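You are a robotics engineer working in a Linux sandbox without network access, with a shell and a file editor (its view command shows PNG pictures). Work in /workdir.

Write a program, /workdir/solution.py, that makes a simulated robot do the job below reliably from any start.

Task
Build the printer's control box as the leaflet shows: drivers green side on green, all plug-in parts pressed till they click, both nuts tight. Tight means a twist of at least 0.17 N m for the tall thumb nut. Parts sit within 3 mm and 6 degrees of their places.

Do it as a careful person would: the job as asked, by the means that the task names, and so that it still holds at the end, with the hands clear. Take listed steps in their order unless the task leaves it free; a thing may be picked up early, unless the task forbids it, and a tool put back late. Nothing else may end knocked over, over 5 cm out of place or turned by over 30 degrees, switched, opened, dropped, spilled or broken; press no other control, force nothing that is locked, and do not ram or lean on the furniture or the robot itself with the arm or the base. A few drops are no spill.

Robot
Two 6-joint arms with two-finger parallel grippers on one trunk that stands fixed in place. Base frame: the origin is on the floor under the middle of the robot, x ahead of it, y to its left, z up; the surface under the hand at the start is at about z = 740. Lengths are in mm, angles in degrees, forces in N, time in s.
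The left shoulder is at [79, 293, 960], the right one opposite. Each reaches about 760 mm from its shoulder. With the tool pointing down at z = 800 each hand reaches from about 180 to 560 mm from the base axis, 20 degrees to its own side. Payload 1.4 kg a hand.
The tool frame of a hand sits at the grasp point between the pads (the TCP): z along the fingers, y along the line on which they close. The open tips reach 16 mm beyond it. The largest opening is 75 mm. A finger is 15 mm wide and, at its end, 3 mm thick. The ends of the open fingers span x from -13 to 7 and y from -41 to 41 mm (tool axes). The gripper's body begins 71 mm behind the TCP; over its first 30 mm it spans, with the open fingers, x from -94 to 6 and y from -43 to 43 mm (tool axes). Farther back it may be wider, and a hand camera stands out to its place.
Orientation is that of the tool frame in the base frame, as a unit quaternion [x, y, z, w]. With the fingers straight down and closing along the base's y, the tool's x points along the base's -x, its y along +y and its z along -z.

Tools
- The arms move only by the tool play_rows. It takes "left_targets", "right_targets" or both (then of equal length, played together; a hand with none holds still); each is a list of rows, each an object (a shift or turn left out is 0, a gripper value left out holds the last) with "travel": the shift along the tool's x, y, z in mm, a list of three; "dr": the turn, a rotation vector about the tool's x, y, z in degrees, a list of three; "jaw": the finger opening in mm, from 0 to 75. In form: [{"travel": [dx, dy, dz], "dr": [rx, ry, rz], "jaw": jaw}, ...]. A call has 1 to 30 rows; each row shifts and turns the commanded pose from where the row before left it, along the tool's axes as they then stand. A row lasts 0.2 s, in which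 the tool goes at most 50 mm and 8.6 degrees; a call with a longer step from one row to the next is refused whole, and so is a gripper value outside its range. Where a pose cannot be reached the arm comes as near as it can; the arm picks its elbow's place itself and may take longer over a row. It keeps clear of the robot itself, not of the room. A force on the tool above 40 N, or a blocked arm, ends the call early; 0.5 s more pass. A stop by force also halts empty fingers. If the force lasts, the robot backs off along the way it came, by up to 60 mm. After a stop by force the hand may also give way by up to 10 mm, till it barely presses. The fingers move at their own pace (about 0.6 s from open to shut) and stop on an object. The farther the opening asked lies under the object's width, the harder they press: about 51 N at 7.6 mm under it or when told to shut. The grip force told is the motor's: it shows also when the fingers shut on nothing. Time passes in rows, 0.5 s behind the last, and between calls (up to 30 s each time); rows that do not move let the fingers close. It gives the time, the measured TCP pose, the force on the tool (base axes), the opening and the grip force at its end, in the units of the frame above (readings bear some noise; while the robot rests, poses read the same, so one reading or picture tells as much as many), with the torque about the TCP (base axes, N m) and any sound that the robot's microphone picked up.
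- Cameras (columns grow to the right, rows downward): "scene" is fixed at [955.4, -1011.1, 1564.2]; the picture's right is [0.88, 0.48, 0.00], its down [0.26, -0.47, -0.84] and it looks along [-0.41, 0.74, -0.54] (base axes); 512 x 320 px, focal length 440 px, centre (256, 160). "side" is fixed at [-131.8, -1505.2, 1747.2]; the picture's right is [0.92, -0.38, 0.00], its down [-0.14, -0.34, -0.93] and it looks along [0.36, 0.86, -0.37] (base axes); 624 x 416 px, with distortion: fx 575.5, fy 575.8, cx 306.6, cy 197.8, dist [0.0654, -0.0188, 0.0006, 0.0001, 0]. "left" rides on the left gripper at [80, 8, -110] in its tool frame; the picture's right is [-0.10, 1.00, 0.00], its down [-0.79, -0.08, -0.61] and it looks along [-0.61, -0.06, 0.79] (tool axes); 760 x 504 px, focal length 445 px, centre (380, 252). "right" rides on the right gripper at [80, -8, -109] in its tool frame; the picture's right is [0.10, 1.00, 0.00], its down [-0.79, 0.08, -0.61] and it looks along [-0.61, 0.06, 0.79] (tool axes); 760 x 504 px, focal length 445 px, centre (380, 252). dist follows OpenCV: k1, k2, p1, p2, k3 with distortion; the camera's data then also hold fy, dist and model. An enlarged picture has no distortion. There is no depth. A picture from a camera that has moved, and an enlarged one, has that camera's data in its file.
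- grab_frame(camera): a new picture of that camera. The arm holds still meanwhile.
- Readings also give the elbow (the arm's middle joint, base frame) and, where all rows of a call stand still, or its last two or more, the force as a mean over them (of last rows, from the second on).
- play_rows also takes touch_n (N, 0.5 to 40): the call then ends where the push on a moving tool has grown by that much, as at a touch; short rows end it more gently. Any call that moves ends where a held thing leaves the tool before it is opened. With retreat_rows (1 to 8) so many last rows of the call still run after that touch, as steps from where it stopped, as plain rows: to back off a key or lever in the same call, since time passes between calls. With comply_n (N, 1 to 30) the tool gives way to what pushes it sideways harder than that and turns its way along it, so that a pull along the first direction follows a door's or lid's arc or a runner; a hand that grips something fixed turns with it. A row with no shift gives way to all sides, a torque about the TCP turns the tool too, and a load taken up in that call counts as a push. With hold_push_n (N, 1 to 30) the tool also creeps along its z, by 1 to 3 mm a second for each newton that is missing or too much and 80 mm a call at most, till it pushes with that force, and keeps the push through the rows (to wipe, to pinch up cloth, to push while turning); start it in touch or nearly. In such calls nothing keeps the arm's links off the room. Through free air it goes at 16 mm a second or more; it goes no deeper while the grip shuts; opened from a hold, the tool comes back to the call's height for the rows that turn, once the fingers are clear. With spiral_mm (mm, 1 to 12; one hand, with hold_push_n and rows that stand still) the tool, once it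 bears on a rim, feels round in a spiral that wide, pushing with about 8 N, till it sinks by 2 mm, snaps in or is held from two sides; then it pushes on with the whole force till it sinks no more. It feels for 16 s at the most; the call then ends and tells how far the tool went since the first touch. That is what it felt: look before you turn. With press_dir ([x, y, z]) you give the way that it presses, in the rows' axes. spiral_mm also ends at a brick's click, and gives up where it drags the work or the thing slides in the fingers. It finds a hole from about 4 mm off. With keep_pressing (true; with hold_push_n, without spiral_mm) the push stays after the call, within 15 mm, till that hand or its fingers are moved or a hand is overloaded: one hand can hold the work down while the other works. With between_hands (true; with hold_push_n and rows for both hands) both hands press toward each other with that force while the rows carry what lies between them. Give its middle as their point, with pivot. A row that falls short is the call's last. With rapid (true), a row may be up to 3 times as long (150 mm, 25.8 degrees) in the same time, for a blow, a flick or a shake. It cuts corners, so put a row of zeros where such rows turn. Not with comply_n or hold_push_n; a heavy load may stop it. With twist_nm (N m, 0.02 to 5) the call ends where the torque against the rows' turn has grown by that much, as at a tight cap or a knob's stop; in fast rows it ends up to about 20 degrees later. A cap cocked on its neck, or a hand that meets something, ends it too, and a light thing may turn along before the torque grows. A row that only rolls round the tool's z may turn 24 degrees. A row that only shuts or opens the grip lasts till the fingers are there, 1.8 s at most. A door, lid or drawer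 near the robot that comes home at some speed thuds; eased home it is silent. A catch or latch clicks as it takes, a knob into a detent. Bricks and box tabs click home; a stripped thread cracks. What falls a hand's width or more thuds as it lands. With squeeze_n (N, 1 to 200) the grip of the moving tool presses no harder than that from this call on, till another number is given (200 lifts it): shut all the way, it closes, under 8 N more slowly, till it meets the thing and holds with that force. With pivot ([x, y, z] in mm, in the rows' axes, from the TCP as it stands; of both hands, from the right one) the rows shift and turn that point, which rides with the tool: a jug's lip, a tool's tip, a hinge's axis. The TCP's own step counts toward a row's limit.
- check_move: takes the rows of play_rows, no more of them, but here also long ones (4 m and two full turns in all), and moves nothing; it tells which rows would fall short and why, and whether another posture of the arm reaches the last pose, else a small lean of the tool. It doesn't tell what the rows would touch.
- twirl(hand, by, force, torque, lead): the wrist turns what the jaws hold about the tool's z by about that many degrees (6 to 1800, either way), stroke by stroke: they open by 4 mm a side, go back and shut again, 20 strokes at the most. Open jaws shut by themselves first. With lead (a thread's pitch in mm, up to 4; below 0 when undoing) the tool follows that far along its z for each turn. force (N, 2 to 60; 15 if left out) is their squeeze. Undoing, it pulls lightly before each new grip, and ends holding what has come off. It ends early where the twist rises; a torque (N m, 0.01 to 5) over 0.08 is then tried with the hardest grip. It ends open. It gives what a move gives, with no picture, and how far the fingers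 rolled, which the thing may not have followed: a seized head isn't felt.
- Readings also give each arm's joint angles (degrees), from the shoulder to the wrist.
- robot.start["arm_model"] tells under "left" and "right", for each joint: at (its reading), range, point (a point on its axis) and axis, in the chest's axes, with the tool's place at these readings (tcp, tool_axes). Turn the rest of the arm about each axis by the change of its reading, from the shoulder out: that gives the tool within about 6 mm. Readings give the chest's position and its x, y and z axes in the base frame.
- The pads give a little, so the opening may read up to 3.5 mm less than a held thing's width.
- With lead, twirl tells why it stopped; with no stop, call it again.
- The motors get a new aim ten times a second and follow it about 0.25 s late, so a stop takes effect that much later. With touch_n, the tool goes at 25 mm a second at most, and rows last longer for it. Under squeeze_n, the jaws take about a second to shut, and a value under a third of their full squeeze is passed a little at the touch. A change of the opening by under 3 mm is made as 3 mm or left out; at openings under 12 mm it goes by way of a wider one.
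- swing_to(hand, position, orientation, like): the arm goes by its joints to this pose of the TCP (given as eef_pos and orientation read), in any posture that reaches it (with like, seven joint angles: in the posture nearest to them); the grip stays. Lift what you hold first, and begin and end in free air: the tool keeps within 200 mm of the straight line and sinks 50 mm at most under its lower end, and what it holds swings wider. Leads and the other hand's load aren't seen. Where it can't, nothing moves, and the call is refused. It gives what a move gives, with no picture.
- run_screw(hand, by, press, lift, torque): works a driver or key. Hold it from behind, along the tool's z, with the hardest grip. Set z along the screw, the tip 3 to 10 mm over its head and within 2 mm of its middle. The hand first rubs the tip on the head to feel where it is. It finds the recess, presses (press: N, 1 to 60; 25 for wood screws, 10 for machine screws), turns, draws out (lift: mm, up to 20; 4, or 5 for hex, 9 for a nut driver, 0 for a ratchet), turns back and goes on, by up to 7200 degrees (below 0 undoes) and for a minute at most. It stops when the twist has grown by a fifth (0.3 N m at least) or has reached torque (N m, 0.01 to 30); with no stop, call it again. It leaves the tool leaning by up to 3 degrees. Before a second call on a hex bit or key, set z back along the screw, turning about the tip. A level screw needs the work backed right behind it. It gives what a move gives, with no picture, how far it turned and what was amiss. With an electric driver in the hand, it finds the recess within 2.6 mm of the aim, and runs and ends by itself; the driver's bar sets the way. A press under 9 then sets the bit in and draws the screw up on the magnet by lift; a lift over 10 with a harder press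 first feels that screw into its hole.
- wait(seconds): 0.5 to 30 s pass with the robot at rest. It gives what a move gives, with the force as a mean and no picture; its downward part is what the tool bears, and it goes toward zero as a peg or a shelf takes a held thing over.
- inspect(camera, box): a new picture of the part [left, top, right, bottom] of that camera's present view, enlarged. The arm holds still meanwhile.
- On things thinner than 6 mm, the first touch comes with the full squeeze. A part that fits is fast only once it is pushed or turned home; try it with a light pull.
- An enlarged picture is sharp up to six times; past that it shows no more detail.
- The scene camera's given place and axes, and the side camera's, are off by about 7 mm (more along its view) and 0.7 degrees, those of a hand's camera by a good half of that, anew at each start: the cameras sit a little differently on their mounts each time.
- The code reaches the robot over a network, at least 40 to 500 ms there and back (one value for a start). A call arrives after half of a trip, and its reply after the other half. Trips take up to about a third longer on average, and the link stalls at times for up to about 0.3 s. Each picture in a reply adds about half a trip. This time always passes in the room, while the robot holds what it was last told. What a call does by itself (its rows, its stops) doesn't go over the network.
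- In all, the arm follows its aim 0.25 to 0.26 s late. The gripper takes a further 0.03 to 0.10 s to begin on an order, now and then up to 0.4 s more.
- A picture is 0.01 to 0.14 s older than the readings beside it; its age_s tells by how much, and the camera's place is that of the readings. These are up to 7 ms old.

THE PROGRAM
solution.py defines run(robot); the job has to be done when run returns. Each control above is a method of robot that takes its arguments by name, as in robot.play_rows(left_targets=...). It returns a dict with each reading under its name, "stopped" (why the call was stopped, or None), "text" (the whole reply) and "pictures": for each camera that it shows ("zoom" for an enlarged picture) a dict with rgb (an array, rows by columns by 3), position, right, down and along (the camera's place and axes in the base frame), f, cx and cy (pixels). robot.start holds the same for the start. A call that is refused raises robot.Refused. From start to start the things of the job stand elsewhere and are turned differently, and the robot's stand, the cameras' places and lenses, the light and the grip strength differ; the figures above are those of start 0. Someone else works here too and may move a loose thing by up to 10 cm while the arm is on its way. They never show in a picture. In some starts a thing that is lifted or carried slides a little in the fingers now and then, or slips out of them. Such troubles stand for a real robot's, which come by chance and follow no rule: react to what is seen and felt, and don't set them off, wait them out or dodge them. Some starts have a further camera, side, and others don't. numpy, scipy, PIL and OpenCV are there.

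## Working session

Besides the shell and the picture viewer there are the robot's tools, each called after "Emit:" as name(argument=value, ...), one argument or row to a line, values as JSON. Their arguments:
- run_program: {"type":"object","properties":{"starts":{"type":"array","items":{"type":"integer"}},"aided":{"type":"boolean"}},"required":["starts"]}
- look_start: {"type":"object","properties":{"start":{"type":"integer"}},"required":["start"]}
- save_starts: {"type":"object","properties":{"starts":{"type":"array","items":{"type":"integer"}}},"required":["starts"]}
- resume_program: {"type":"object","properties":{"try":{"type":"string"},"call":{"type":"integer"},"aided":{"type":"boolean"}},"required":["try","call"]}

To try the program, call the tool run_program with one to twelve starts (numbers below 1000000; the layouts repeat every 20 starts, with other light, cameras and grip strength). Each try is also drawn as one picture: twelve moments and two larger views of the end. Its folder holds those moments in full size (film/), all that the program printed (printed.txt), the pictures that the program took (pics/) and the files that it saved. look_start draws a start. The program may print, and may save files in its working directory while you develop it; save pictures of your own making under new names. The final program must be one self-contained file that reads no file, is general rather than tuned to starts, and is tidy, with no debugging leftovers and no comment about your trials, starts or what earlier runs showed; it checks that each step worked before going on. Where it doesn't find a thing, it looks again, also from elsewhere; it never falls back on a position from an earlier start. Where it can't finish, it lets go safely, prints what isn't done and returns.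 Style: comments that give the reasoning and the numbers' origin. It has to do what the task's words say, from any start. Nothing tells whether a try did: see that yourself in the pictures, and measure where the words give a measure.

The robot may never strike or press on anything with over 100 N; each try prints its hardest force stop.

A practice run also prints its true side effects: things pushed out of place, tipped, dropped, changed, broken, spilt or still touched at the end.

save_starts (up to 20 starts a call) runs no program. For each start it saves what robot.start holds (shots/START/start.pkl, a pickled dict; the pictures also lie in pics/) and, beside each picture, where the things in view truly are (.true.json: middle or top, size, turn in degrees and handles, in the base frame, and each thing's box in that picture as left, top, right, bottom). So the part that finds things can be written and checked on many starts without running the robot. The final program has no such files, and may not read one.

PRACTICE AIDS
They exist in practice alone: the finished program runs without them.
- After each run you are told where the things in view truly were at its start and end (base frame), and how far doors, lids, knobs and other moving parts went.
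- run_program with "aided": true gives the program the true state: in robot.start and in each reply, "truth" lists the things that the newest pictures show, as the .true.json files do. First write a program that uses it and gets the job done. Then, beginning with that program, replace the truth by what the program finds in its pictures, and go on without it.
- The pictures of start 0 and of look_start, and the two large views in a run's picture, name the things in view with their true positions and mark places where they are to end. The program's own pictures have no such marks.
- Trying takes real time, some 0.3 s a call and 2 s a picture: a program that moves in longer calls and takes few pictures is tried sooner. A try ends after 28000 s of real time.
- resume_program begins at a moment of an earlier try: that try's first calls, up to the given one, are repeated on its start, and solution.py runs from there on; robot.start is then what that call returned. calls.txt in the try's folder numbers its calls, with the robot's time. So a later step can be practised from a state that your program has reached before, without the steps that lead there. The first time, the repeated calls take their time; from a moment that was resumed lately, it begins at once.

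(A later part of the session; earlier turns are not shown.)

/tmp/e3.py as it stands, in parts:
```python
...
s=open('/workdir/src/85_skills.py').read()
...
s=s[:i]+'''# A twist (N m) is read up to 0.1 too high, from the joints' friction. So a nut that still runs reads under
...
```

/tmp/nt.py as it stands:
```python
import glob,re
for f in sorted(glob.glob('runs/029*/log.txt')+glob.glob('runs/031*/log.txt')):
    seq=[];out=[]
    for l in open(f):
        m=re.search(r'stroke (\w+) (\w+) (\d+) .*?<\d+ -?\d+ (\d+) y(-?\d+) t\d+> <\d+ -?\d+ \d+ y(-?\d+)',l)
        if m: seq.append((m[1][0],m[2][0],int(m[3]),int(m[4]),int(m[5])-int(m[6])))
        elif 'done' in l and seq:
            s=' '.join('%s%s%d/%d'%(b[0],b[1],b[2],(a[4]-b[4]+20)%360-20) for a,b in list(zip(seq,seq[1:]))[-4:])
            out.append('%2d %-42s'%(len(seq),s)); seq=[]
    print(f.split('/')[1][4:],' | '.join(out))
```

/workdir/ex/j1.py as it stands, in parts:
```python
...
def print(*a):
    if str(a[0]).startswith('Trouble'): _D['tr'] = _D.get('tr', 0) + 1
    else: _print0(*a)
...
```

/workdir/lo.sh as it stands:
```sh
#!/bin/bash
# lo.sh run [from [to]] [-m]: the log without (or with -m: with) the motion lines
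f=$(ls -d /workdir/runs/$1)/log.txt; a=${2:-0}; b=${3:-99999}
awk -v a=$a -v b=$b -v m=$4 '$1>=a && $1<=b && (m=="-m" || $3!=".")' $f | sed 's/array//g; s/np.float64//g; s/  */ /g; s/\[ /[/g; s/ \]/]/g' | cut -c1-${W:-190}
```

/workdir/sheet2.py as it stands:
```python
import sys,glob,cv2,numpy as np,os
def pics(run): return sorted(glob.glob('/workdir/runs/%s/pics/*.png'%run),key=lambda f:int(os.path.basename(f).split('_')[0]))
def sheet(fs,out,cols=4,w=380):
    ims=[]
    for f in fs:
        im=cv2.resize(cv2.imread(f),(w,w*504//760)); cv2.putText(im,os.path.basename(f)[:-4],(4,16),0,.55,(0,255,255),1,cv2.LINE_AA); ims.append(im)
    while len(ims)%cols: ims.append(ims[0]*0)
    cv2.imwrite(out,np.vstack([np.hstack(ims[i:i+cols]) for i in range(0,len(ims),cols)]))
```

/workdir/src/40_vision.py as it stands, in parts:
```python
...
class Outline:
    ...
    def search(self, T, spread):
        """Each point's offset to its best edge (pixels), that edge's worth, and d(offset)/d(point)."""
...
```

```bash
cd /workdir; grep -E "TROUBLE|SKIP|CRASH|checkpoint| pick | aside | sits " runs/038_start513/log.txt | sed 's/  */ /g' | cut -c1-140
```

```text
 105 258 == checkpoint 105 surveyed
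 105 258 == checkpoint 105 staged
 105 258 pick card 1.7 right [ 420.8 -135.9 753.3] w20 pad[ -0. -12. 9.] a-15
 124 290 == checkpoint 124 holding card
 157 327 == checkpoint 157 inserted card
 163 335 sits card 0.7 0.2 [0.5 0.1 0.5] [ 0.2 -0.2 -0.1]
 163 335 == checkpoint 163 done 1
 163 335 pick motor driver 10.2 right [ 331.2 -296.7 757.3] w20 pad[-0.5 0. 0.1] a+105
 204 400 == checkpoint 204 holding motor driver
 225 427 == checkpoint 225 inserted motor driver
 233 438 sits motor driver 0.4 0.5 [0.1 0.2 0.4] [ 0.2 -0.5 -0.2]
 233 438 == checkpoint 233 done 2
 233 438 pick motor driver 12.3 right [ 279.4 -300.8 756.5] w20 pad[-0.2 0. 0.4] a+150
 275 510 == checkpoint 275 holding motor driver
 293 534 == checkpoint 293 inserted motor driver
 301 546 sits motor driver 0.2 0.4 [0.1 0.1 0.2] [ 0.2 -0.2 0.3]
 301 546 == checkpoint 301 done 3
 301 546 pick motor driver 13.3 right [ 234.2 -316.8 759.3] w20 pad[ 0.2 -0. 0.4] a-150
 341 618 == checkpoint 341 holding motor driver
 365 649 == checkpoint 365 inserted motor driver
 372 661 sits motor driver 0.4 0.2 [0. 0.2 0.4] [ 0.1 -0.1 0. ]
 372 661 == checkpoint 372 done 4
 372 661 pick motor driver 35.3 right [ 175.6 -215.1 746.9] w14 pad[-1.3 -0. 11.9] a-75
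 435 772 == checkpoint 435 holding motor driver
 460 805 == checkpoint 460 inserted motor driver
 468 816 sits motor driver 0.1 0.7 [-0. -0.1 0.1] [-0. 0.5 0.5]
 468 816 == checkpoint 468 done 5
 468 816 pick terminal block 27.9 right [ 234.2 -271.5 747.2] w22 pad[ 0. -0.6 9.5] a-75
 511 888 TROUBLE the terminal block has slid in the left hand
 523 914 TROUBLE the terminal block is turned otherwise than it seemed
 551 962 == checkpoint 551 holding terminal block
 580 999 == checkpoint 580 inserted terminal block
 588 1010 sits terminal block 0.1 0.2 [-0.1 0.2 -0.2] [-0.1 0.1 0.1]
 588 1010 == checkpoint 588 done 6
 588 1010 pick fuse 95.8 right [ 205.2 -120.7 744.1] w19 pad[0.9 1.4 2.9] a+90
 593 1033 TROUBLE the fuse is turned otherwise than it seemed
 593 1033 pick fuse 98.8 left [ 199.8 -123.8 746.3] w19 pad[0.7 2.4 2.7] a+98
 608 1053 TROUBLE something is in the way beside the fuse
 608 1053 pick fuse 115.1 left [ 201. -123.2 744.1] w19 pad[0.3 3.5 2.8] a+90
 613 1060 TROUBLE the fuse is turned otherwise than it seemed
 613 1060 pick fuse 106.6 right [ 196.9 -122.1 744.5] w5 pad[2.1 2.8 0.8] a+90
 621 1077 TROUBLE the fuse is turned otherwise than it seemed
 621 1077 pick fuse 113.6 right [ 188. -124. 746.9] w19 pad[1.2 2.8 2.7] a+90
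 626 1086 TROUBLE the fuse is turned otherwise than it seemed
 626 1086 pick fuse 122.1 left [ 192. -124.1 745.4] w19 pad[-0. 2.9 3. ] a+90
 635 1100 TROUBLE the fuse is not where it was
 640 1112 pick fuse 95.7 right [ 205.4 -121.9 752.5] w19 pad[-0.9 0.5 2.9] a+90
 645 1124 TROUBLE the fuse is turned otherwise than it seemed
 645 1124 pick fuse 106.5 left [ 192.7 -124.2 747.7] w19 pad[-0.1 1.7 2.9] a+90
 652 1137 TROUBLE the fuse is not where it was
 656 1141 pick fuse 123.4 right [ 191.9 -130.1 738.4] w19 pad[0.3 4.3 2.9] a+90
 665 1157 TROUBLE the fuse is turned otherwise than it seemed
 665 1157 pick fuse 141.0 left [ 191.4 -125.3 745.1] w19 pad[-0.1 2.7 3.3] a+82
 675 1173 TROUBLE the fuse is not where it was
 682 1190 pick fuse 154.0 right [ 198.4 -125.8 739.4] w19 pad[0.4 4.7 3. ] a+90
 688 1201 TROUBLE the right hand was stopped: stopped in row 3 (right hand): the force on the tool passed its limit at 40 N (the readings ar
 688 1201 pick fuse 164.1 left [ 191.4 -123.7 747.6] w19 pad[-0.2 2.2 2.8] a+90
 696 1216 TROUBLE the fuse is not where it was
 701 1228 pick fuse 96.3 left [ 201.8 -121. 747.3] w19 pad[0.6 1.3 2.9] a+90
 715 1252 TROUBLE something is in the way beside the fuse
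 715 1252 pick fuse 112.3 right [ 195.4 -123.5 744.8] w19 pad[1.1 2.1 2.8] a+90
 722 1267 TROUBLE the fuse is turned otherwise than it seemed
 722 1267 pick fuse 119.8 left [ 189.6 -124.7 747.4] w19 pad[-0.1 2.2 2.9] a+90
 729 1279 TROUBLE the fuse is not where it was
 736 1295 pick fuse 148.3 left [ 191.8 -120.3 729.5] w19 pad[0. 3.9 3.6] a+82
 742 1312 TROUBLE the fuse is turned otherwise than it seemed
 742 1312 pick fuse 158.1 left [ 194.4 -124.9 741.6] w19 pad[0.4 2.5 2.9] a+90
 748 1319 TROUBLE the fuse is not where it was
 754 1333 pick fuse 90.7 right [ 196.5 -120.7 741.9] w19 pad[-0.5 0.9 2.9] a+90
 760 1346 TROUBLE the fuse is turned otherwise than it seemed
 760 1346 pick fuse 107.3 left [ 189.4 -124.2 746.3] w19 pad[0.1 1.5 2.8] a+98
 772 1364 TROUBLE something is in the way beside the fuse
 772 1364 pick fuse 123.6 left [ 193. -124.9 746.3] w19 pad[-0.1 1.7 2.9] a+90
 780 1373 TROUBLE the fuse is not where it was
 785 1384 pick fuse 96.2 left [ 197.7 -122.1 748. ] w19 pad[0.6 1.1 2.9] a+90
 803 1411 aside left 34.43843275507392 [400. -80. 790.]
 804 1414 TROUBLE the fuse slipped in the left hand
 808 1424 pick fuse 51.8 left [ 385.7 -135.4 743. ] w19 pad[-0.2 4.3 8.8] a+45
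 870 1512 == checkpoint 870 holding fuse
 871 1517 TROUBLE the fuse slipped in the left hand
 875 1521 pick fuse 65.9 left [473. 44.4 738.2] w19 pad[ 0.1 -4.8 7.6] a-105
 902 1559 TROUBLE the fuse is turned otherwise than it seemed
 907 1568 aside left 39.94622410735296 [400. -80. 790.]
 913 1585 TROUBLE the fuse could not be turned in the hands
 918 1594 pick fuse 52.0 left [403.7 -85.1 739.6] w19 pad[0. 3. 7.1] a-105
 947 1637 TROUBLE the fuse is turned otherwise than it seemed
 958 1658 TROUBLE the fuse is turned otherwise than it seemed
 963 1666 aside left 39.945915086166906 [400. -50. 790.]
 969 1684 TROUBLE the fuse could not be turned in the hands
 974 1694 pick fuse 47.1 left [398.5 -53.8 742.8] w19 pad[-0. -1.2 7.7] a-105
 989 1714 TROUBLE something is in the way beside the fuse
 989 1714 pick fuse 65.3 left [398.5 -52.7 743.3] w19 pad[-0. -1.3 7.6] a-105
1000 1726 TROUBLE something is in the way beside the fuse
1000 1726 pick fuse 70.0 left [396.9 -54.4 742.2] w19 pad[ 0. -1. 0.7] a+105
1019 1748 aside left 40.07162785774451 [ 370. -110. 790.]
1025 1764 TROUBLE the fuse could not be turned in the hands
1029 1774 pick fuse 44.1 left [ 375.6 -105. 740.9] w19 pad[-0. -2.3 8. ] a-90
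1095 1873 == checkpoint 1095 holding fuse
1118 1903 == checkpoint 1118 inserted fuse
1122 1912 SKIP Late() 
1123 1916 == checkpoint 1123 done 7
1123 1916 pick hood 0.0 left [368.1 416.6 765.1] w40 pad[ 0. -0. 40.] a+0
1141 1935 == checkpoint 1141 holding hood
1147 1948 TROUBLE the box is not where it was
1166 1989 == checkpoint 1166 holding hood
1366 2202 TROUBLE the hood does not find its place
1373 2215 == checkpoint 1373 holding hood
1535 2406 TROUBLE the hood does not find its place
1547 2435 == checkpoint 1547 holding hood
1747 2622 TROUBLE the hood does not find its place
1750 2630 aside left 0.0 [ 400. -140. 790.]
1767 2669 pick hood 6.4 left [ 391.2 -139.7 770.2] w40 pad[ 0. -0.3 42.5] a+17
1786 2697 == checkpoint 1786 holding hood
1888 2817 SKIP Late() 
1888 2817 aside left 0.0 [400. -80. 790.]
```

View /workdir/runs/038_start513/film.png

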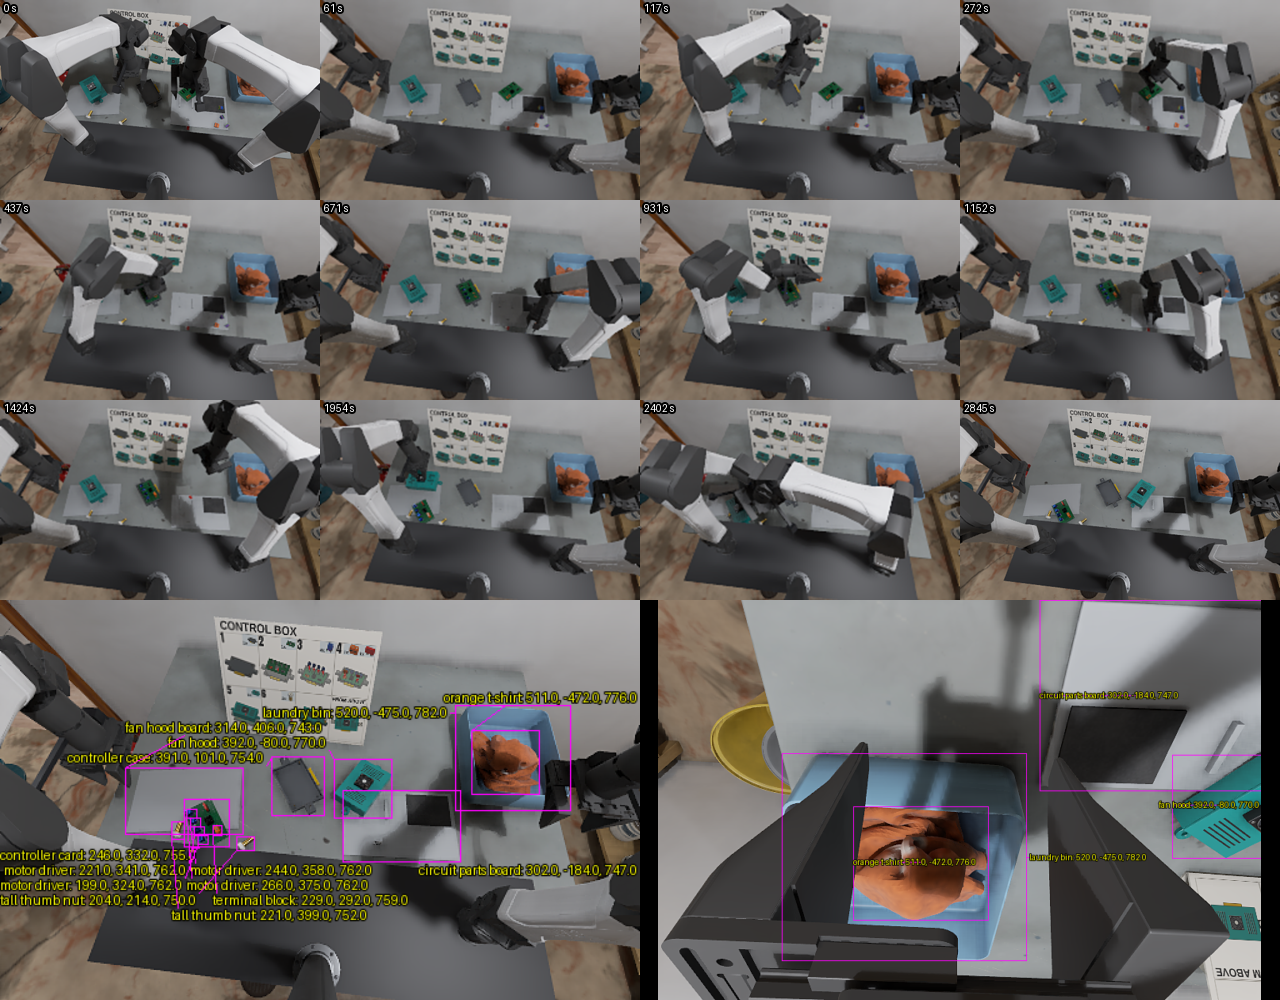

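```bash
cd /workdir; W=170 ./lo.sh 038_start513 588 690 | cut -c1-170; python3 - <<'E'
import glob,sys
sys.path.append('/workdir')
from sheet2 import *
fs=[f for f in sorted(glob.glob('/workdir/runs/038_start513/fits/*fuse*')) if 588<int(f.split('/')[-1][:4])<665]
print([f.split('/')[-1][:4] for f in fs])
sheet(fs[:16],'/tmp/s.jpg',4,380)
E
```

```text
 588 1010 measure r terminal block OK q0.53 a0.87 n198 moved(tool) [-1.6 -1.4 -4.5] [0.1 -0.5 -0.2] vs truth [2.4 1.6 3.2] yaw 33/33 tilt 1/0 
 588 1010 sits terminal block 0.1 0.2 [-0.1 0.2 -0.2] [-0.1 0.1 0.1]
 588 1010 == checkpoint 588 done 6
 588 1010 pick fuse 95.8 right [205.2 -120.7 744.1] w19 pad[0.9 1.4 2.9] a+90
 593 1033 TROUBLE the fuse is turned otherwise than it seemed
 593 1033 pick fuse 98.8 left [199.8 -123.8 746.3] w19 pad[0.7 2.4 2.7] a+98
 602 1047 measure l fuse OK q0.60 a0.97 n128 moved(tool) [0.3 0.1 0.4] [0.7 0.5 0.2] vs truth [-1.1 0.9 3.5] yaw -2/-2 tilt 93/90 
 605 1049 measure l fuse OK q0.52 a0.95 n135 moved(tool) [0.5 -0.9 3.1] [0.5 1.5 1.] vs truth [-3. -0.2 1.1] yaw -3/-2 tilt 92/90 
 608 1053 TROUBLE something is in the way beside the fuse
 608 1053 pick fuse 115.1 left [201. -123.2 744.1] w19 pad[0.3 3.5 2.8] a+90
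 613 1060 TROUBLE the fuse is turned otherwise than it seemed
 613 1060 pick fuse 106.6 right [196.9 -122.1 744.5] w5 pad[2.1 2.8 0.8] a+90
 621 1077 TROUBLE the fuse is turned otherwise than it seemed
 621 1077 pick fuse 113.6 right [188. -124. 746.9] w19 pad[1.2 2.8 2.7] a+90
 626 1086 TROUBLE the fuse is turned otherwise than it seemed
 626 1086 pick fuse 122.1 left [192. -124.1 745.4] w19 pad[-0. 2.9 3.] a+90
 635 1100 TROUBLE the fuse is not where it was
 640 1112 identify r fuse OK [204.7 -124.4 750.4] q0.43 a0.97 n123 low 2 vs truth [9.4 2.1 9.5] yaw -158/3 tilt 97/90
 640 1112 pick fuse 95.7 right [205.4 -121.9 752.5] w19 pad[-0.9 0.5 2.9] a+90
 645 1124 TROUBLE the fuse is turned otherwise than it seemed
 645 1124 pick fuse 106.5 left [192.7 -124.2 747.7] w19 pad[-0.1 1.7 2.9] a+90
 652 1137 TROUBLE the fuse is not where it was
 656 1141 identify l fuse OK [193.9 -125.9 750.4] q0.57 a0.95 n135 low -5 vs truth [-4.1 -6.1 -4.6] yaw 1/3 tilt 90/90
 656 1141 pick fuse 123.4 right [191.9 -130.1 738.4] w19 pad[0.3 4.3 2.9] a+90
 664 1155 measure r fuse OK q0.55 a0.97 n107 moved(tool) [1. -1.1 -0.7] [1. 0.1 0.4] vs truth [-4.6 -1.3 2.1] yaw 2/3 tilt 77/90 
 665 1157 TROUBLE the fuse is turned otherwise than it seemed
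 665 1157 pick fuse 141.0 left [191.4 -125.3 745.1] w19 pad[-0.1 2.7 3.3] a+82
 675 1173 TROUBLE the fuse is not where it was
 682 1190 identify r fuse OK [201.6 -138.3 750.4] q0.56 a0.94 n112 low -4 vs truth [2.4 -1.8 -3.6] yaw -176/3 tilt 88/90
 682 1190 pick fuse 154.0 right [198.4 -125.8 739.4] w19 pad[0.4 4.7 3.] a+90
 688 1201 TROUBLE the right hand was stopped: stopped in row 3 (right hand): the force on the tool passed its limit at 40 N (the readings are from after the stop); the co
 688 1201 pick fuse 164.1 left [191.4 -123.7 747.6] w19 pad[-0.2 2.2 2.8] a+90
['0592', '0599', '0602', '0605', '0612', '0619', '0625', '0631', '0634', '0640', '0644', '0644', '0649', '0651', '0656', '0661', '0664']
```

View /tmp/s.jpg

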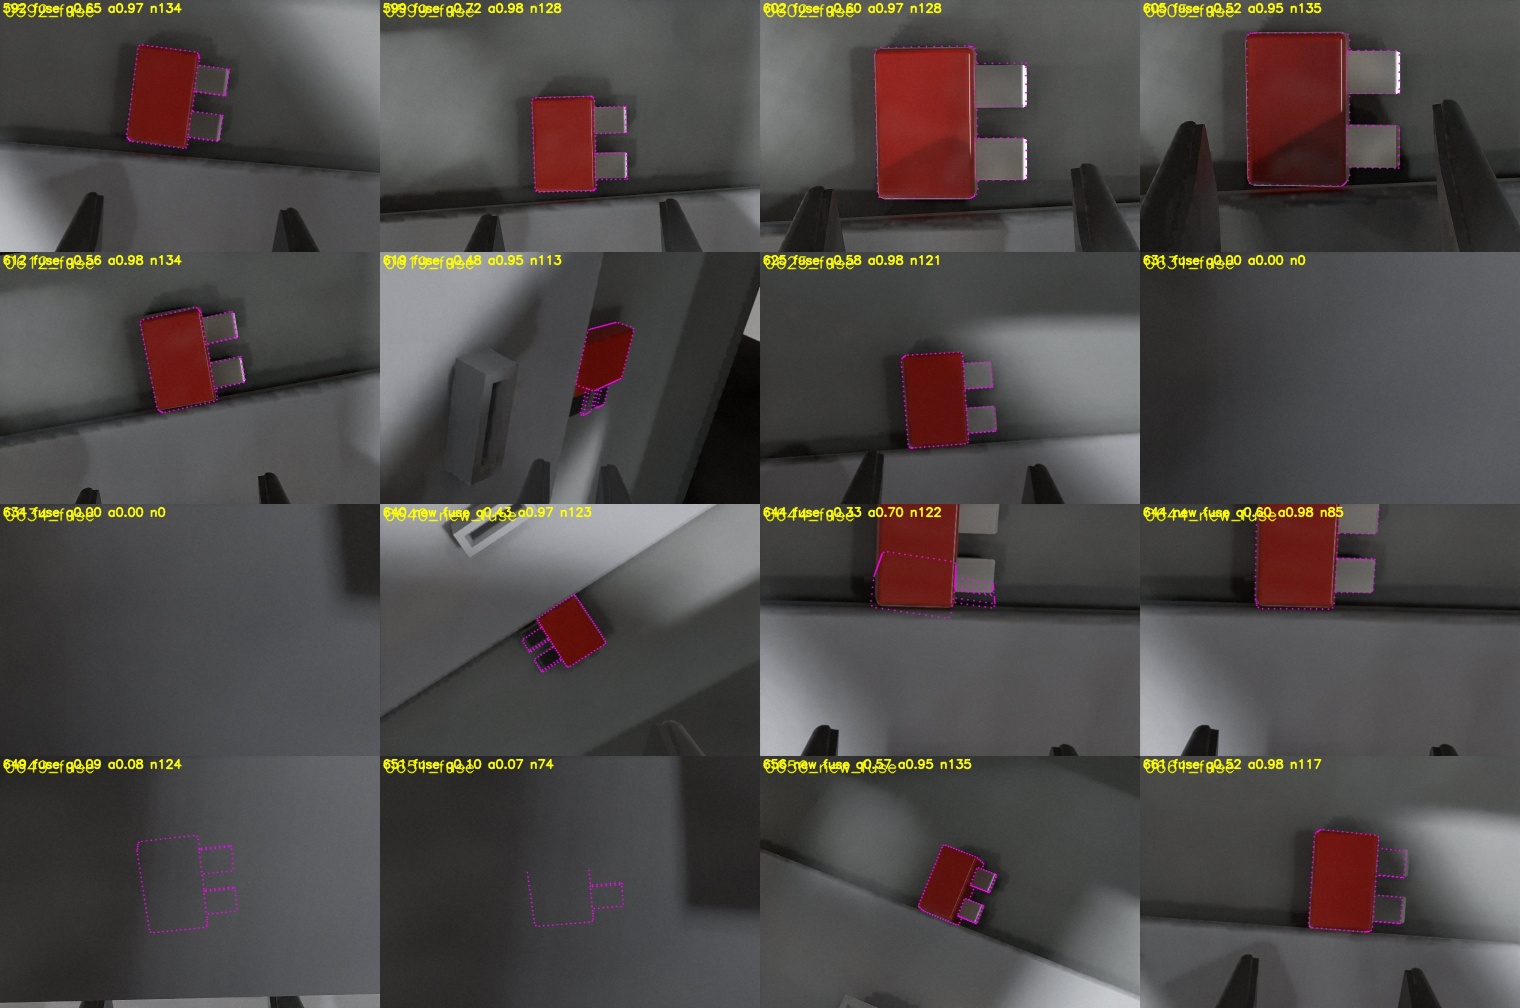

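```bash
cd /workdir; cat > /tmp/nt4.py <<'E'
import glob,re,sys
for f in sorted(glob.glob('runs/%s*/log.txt'%sys.argv[1])):
    seq=[];y0=None;out=[];w=[]
    for l in open(f):
        m=re.search(r'measure . thumb nut .* yaw -?\d+/(-?\d+)',l)
        if m and not seq: ny=int(m[1])
        m=re.search(r'measure . hood .* yaw -?\d+/(-?\d+)',l)
        if m and not seq: hy=int(m[1])
        if 'inserted thumb' in l: y0=ny-hy
        m=re.search(r'stroke (\w+) (\w+) (\d+) .*?<\d+ -?\d+ (\d+) y(-?\d+) t\d+> <\d+ -?\d+ \d+ y(-?\d+) t(\d+)',l)
        if m: seq.append((m[1][0],m[2][0],int(m[3]),int(m[4]),int(m[5])-int(m[6]),int(m[7])))
        elif 'done' in l and seq:
            inc=[(a[4]-b[4]+20)%360-20 for a,b in zip(seq,seq[1:])]
            first=(y0-seq[0][4]-110)%180+110
            out.append('past %3d hard %d last %s tilt %d'%(first+sum(inc)-2160,sum(s[0]=='T' for s in seq),['%d/%d'%(s[2],i) for s,i in zip(seq[-2:],inc[-2:])],max(s[5] for s in seq))); seq=[]
    print(f.split('/')[1][4:],' | '.join(out))
E
python3 /tmp/nt4.py 038; for r in runs/038_*; do echo -n "${r#runs/}"; grep TROUBLE $r/log.txt | sed 's/.*TROUBLE//; s/left\|right//' | cut -c1-60 | sort | uniq -c | sort -rn | awk '{$1=$1; printf " %s;", $0} END {print ""}'; done; grep -E " wind " runs/038_start511/log.txt | sed 's/  */ /g' | cut -c1-100 | tail -42
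```

```text
start500 past  76 hard 1 last ['29/21', '81/76'] tilt 0 | past 103 hard 2 last ['140/91', '96/12'] tilt 0
start502 past  90 hard 1 last ['21/19', '93/86'] tilt 0 | past  33 hard 1 last ['22/16', '74/38'] tilt 0
start504 past  82 hard 1 last ['27/18', '89/84'] tilt 0 | past  89 hard 2 last ['140/85', '37/8'] tilt 0
start508 past  85 hard 1 last ['24/22', '88/85'] tilt 0 | past  89 hard 2 last ['100/81', '28/7'] tilt 0
start509 past  81 hard 1 last ['22/20', '88/81'] tilt 0 | past  38 hard 1 last ['25/11', '44/41'] tilt 0
start511 past  99 hard 2 last ['140/89', '140/13'] tilt 0 | past  49 hard 2 last ['140/47', '141/13'] tilt 2
start512 past  84 hard 1 last ['24/23', '103/80'] tilt 0 | past  80 hard 1 last ['14/14', '88/82'] tilt 0
start513 
start514 past  89 hard 1 last ['23/23', '110/86'] tilt 0 | past  38 hard 1 last ['7/6', '118/51'] tilt 0
start516 past  79 hard 1 last ['35/24', '88/78'] tilt 0 | past  33 hard 1 last ['8/6', '59/43'] tilt 0
start518 past  83 hard 1 last ['20/23', '96/78'] tilt 0 | past  36 hard 1 last ['11/15', '57/42'] tilt 4
start519 past  88 hard 1 last ['22/22', '118/86'] tilt 1 | past  83 hard 1 last ['25/16', '88/85'] tilt 0
038_start500 5 the fuse is turned otherwise than it seemed; 3 something is in the way beside the fuse; 2 the fuse could not be turned in the hands; 2 the hand missed the fuse; 1 the terminal block is not where it was; 1 the motor driver slipped in the hand; 1 the hood slipped in the hand; 1 the card slipped in the hand;
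038_start502 1 the motor driver does not show in the hand;
038_start504 5 the fuse is turned otherwise than it seemed; 2 something is in the way beside the terminal block; 1 the terminal block is turned otherwise than it seemed; 1 the fuse does not click; 1 the fuse could not be turned in the hands;
038_start508 1 the hand missed the thumb nut;
038_start509 5 something is in the way beside the fuse; 2 the fuse is turned otherwise than it seemed; 1 the fuse slipped in the hand;
038_start511 1 the motor driver is not where it was; 1 the fuse is turned otherwise than it seemed; 1 the card does not sit in its place;
038_start512 2 the thumb nut is turned otherwise than it seemed; 1 the fuse slipped in the hand; 1 the fuse could not be turned in the hands;
038_start513 12 the fuse is turned otherwise than it seemed; 7 the fuse is not where it was; 5 something is in the way beside the fuse; 3 the hood does not find its place; 3 the fuse could not be turned in the hands; 2 the fuse slipped in the hand; 1 the terminal block is turned otherwise than it seemed; 1 the terminal block has slid in the hand; 1 the box is not where it was; 1 the hand was stopped: stopped in row 3 (right hand): the f;
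038_start514 2 the thumb nut has turned in the hand; 1 the fuse is turned otherwise than it seemed;
038_start516 1 the thumb nut is turned otherwise than it seemed; 1 the thumb nut has turned in the hand; 1 the motor driver slipped in the hand; 1 the motor driver is not where it was;
038_start518 4 the case is not to be found again;
038_start519 2 the fuse is turned otherwise than it seemed; 2 the fuse could not be turned in the hands;
1020 2217 wind 0.17 [-1.7 -3.1 0.2] <442 -52 781 y-132 t0> <389 17 754 y-55 t0>
1022 2220 wind 0.28 [-2.3 -2.8 0. ] <442 -52 781 y-133 t0> <390 17 754 y-55 t0>
1024 2223 wind 0.40 [ 1.1 -1.6 3.1] <442 -52 781 y-134 t0> <390 17 754 y-55 t0>
1026 2226 wind 0.34 [ 1.1 -2.3 2.4] <442 -52 781 y-135 t0> <390 17 754 y-55 t0>
1231 2729 wind 0.07 [ 0.4 -0.1 -0.1] <347 100 783 y-96 t1> <389 25 755 y-58 t1>
1233 2732 wind 0.14 [ 0. -0.5 0.4] <347 100 783 y-104 t1> <389 25 755 y-58 t1>
1235 2735 wind 0.19 [ 0.9 -1.8 0.2] <348 101 783 y-111 t1> <389 25 755 y-58 t1>
1237 2738 wind 0.25 [ 1.4 -0.4 0.4] <348 101 782 y-119 t1> <389 26 755 y-59 t1>
1239 2741 wind 0.26 [ 0.8 0.6 -0.6] <349 101 783 y-122 t1> <389 26 755 y-59 t1>
1241 2744 wind 0.14 [ 0.6 -0.5 -0.2] <349 101 783 y-123 t1> <389 26 755 y-59 t1>
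1243 2747 wind 0.22 [1.1 0. 0. ] <349 102 783 y-123 t1> <389 26 755 y-59 t1>
1245 2750 wind 0.35 [0.4 1. 0.2] <349 102 782 y-126 t0> <389 26 755 y-59 t0>
1247 2753 wind 0.38 [1. 0.7 0.1] <349 102 782 y-132 t0> <389 26 755 y-59 t0>
1249 2756 wind 0.33 [ 1.3 1.3 -0.8] <349 102 782 y-132 t0> <389 26 755 y-59 t0>
1251 2759 wind 0.27 [2.6 0.5 0. ] <349 102 782 y-133 t0> <389 26 755 y-59 t0>
1253 2762 wind 0.19 [ 0.7 1.4 -0.8] <349 101 783 y-133 t1> <389 26 755 y-59 t1>
1255 2765 wind 0.25 [1.5 1.2 0.2] <349 101 782 y-134 t1> <389 26 755 y-59 t1>
1257 2768 wind 0.36 [1.2 1.7 1.2] <349 102 782 y-135 t0> <389 26 755 y-59 t0>
1259 2771 wind 0.30 [ 1. 0.9 -1.1] <349 102 782 y-135 t0> <389 26 755 y-59 t0>
1261 2774 wind 0.23 [2.6 0.2 0.6] <348 102 782 y-136 t0> <389 26 755 y-59 t0>
1263 2777 wind 0.25 [ 1. -0.2 0. ] <348 101 782 y-136 t0> <389 26 755 y-59 t0>
1265 2780 wind 0.36 [1.1 1.3 0.6] <348 102 781 y-137 t0> <389 26 755 y-59 t0>
1267 2784 wind 0.33 [ 2.3 -0.3 0.7] <349 102 782 y-138 t0> <389 26 755 y-59 t0>
1275 2800 wind 0.14 [ 1.1 -1. -0.1] <349 100 785 y-138 t2> <389 25 756 y-59 t2>
1277 2803 wind 0.30 [ 0.9 -1.2 -0.1] <350 101 785 y-141 t2> <389 25 756 y-60 t2>
1279 2806 wind 0.38 [ 1. -0.7 -0.5] <352 102 786 y-145 t2> <390 26 757 y-61 t2>
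1281 2810 wind 0.33 [ 2. -0.5 -0.3] <353 102 785 y-146 t2> <391 26 756 y-61 t2>
1283 2812 wind 0.18 [ 0.5 -0.3 -0.3] <353 102 785 y-146 t2> <391 26 756 y-61 t2>
1285 2816 wind 0.15 [ 2.4 -2.2 -0.1] <353 102 786 y-146 t2> <391 26 757 y-61 t2>
1287 2819 wind 0.38 [ 2.9 -0.7 0.1] <353 102 786 y-147 t2> <390 26 756 y-61 t2>
1289 2822 wind 0.33 [1.3 0.4 0. ] <353 102 785 y-148 t2> <390 26 756 y-61 t2>
1291 2825 wind 0.28 [1.1 0.9 0.6] <352 102 785 y-149 t2> <390 26 756 y-61 t2>
1293 2828 wind 0.19 [0.6 0.5 0. ] <352 102 785 y-149 t2> <390 26 756 y-61 t2>
1295 2831 wind 0.31 [0.7 1.6 0.2] <352 102 786 y-149 t2> <390 26 757 y-61 t2>
1297 2834 wind 0.39 [ 2.2 1.6 -0.9] <352 102 785 y-150 t1> <390 26 756 y-61 t1>
1299 2837 wind 0.30 [0.7 1.3 0.5] <352 102 786 y-151 t2> <390 26 757 y-61 t2>
1301 2840 wind 0.20 [0.9 1.2 0.1] <352 102 785 y-151 t2> <390 26 756 y-61 t2>
1303 2843 wind 0.24 [ 2.3 -0.1 0.7] <352 102 785 y-151 t2> <390 25 756 y-61 t2>
1305 2846 wind 0.40 [ 3.1 1.2 -0.3] <352 102 785 y-152 t1> <390 26 756 y-61 t1>
1307 2849 wind 0.30 [1.1 1.4 0.6] <352 102 785 y-153 t2> <390 25 756 y-61 t2>
1309 2852 wind 0.20 [1.8 0.9 0.2] <352 102 785 y-153 t2> <390 25 756 y-61 t2>
1311 2855 wind 0.18 [ 1.8 0.9 -0.1] <351 102 785 y-153 t2> <390 25 756 y-61 t2>
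```

```bash
cd /workdir && ls && wc -l src/*.py && cat mk.sh && cat ex/j1.py && rm -f /tmp/nt.py; cat /tmp/nt4.py
```

```text
all.txt
bak_ctx10
bak_ctx11
bak_ctx12a
bak_ctx12b
bak_ctx13a
bak_ctx13b
bak_ctx7a
cks.py
dev.py
devtail.py
ed.py
ev.py
ev2.py
ex
fake.py
final_030.py
hl.sh
kin_test.py
lg.py
lo.sh
lst.py
mk.sh
models_dev.py
mont.py
mt.py
mt2.py
mt3.py
off.py
one.py
pf.py
pics
pq.py
rect.py
rs.sh
runs
sh.py
sheet2.py
shots
smoke.py
solution.py
src
st.py
start0
stg.py
sv.py
truths.py
v
   107 src/10_geometry.py
   149 src/20_arm.py
   109 src/30_shape.py
   345 src/40_vision.py
   249 src/50_parts.py
   331 src/60_hand.py
   228 src/70_search.py
   311 src/80_plan.py
   370 src/85_skills.py
   268 src/90_job.py
  2467 total
#!/bin/bash
# mk.sh [experiment]: builds solution.py from src (+ harness + experiment)
cd /workdir
if [ -z "$1" ]; then cat src/*.py | grep -v '#D$' > solution.py; else cat src/*.py devtail.py "$@" > solution.py; fi
python -m pyflakes solution.py 2>/dev/null | head; python -c "import ast;ast.parse(open('solution.py').read())"
class Late(BaseException): pass
class TooLate(BaseException): pass
REAL, PER = 11500, 900
_call1 = Bench.call
def _call2(self, control, **a):
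    if _tm.time() - _D['t0'] > REAL and not _D.get('over'): _D['over'] = True; raise TooLate
    if self.readings['time_s'] > _D.get('limit', 1e9): _D['limit'] = 1e9; raise Late
    return _call1(self, control, **a)
Bench.call = _call2
_att = Job.attempt
def _att2(self, step, *a):
    _D['limit'] = self.bench.readings['time_s'] + PER
    try: return _att(self, step, *a)
    except (Late, Exception) as e:
        L('SKIP', repr(e), _tb.format_exc() if not isinstance(e, (Late, Trouble)) else ''); _print0('SKIP', self.done, repr(e)[:80])
        if step.__name__ != 'install' or not a[0].small: raise TooLate
        _D['limit'] = 1e9; self.clear_hands(); b = self.bench
        for p in b.built: p.lost = False
        b.parts = [p for p in b.parts if not p.lost]
    finally: _D['limit'] = 1e9
Job.attempt = _att2
def print(*a):
    if str(a[0]).startswith('Trouble'): _D['tr'] = _D.get('tr', 0) + 1
    else: _print0(*a)
_run0 = run
def run(robot):
    _D['robot'] = robot
    try: _run0(robot)
    except TooLate: _print0('cut')
    except Exception as e: L('CRASH', _tb.format_exc()); _print0('CRASH', repr(e)[:100])
    _print0('troubles', _D.get('tr', 0), 'real', round(_tm.time() - _D['t0']), 'cpu', round(_tm.process_time()))
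import glob,re,sys
for f in sorted(glob.glob('runs/%s*/log.txt'%sys.argv[1])):
    seq=[];y0=None;out=[];w=[]
    for l in open(f):
        m=re.search(r'measure . thumb nut .* yaw -?\d+/(-?\d+)',l)
        if m and not seq: ny=int(m[1])
        m=re.search(r'measure . hood .* yaw -?\d+/(-?\d+)',l)
        if m and not seq: hy=int(m[1])
        if 'inserted thumb' in l: y0=ny-hy
        m=re.search(r'stroke (\w+) (\w+) (\d+) .*?<\d+ -?\d+ (\d+) y(-?\d+) t\d+> <\d+ -?\d+ \d+ y(-?\d+) t(\d+)',l)
        if m: seq.append((m[1][0],m[2][0],int(m[3]),int(m[4]),int(m[5])-int(m[6]),int(m[7])))
        elif 'done' in l and seq:
            inc=[(a[4]-b[4]+20)%360-20 for a,b in zip(seq,seq[1:])]
            first=(y0-seq[0][4]-110)%180+110
            out.append('past %3d hard %d last %s tilt %d'%(first+sum(inc)-2160,sum(s[0]=='T' for s in seq),['%d/%d'%(s[2],i) for s,i in zip(seq[-2:],inc[-2:])],max(s[5] for s in seq))); seq=[]
    print(f.split('/')[1][4:],' | '.join(out))
```

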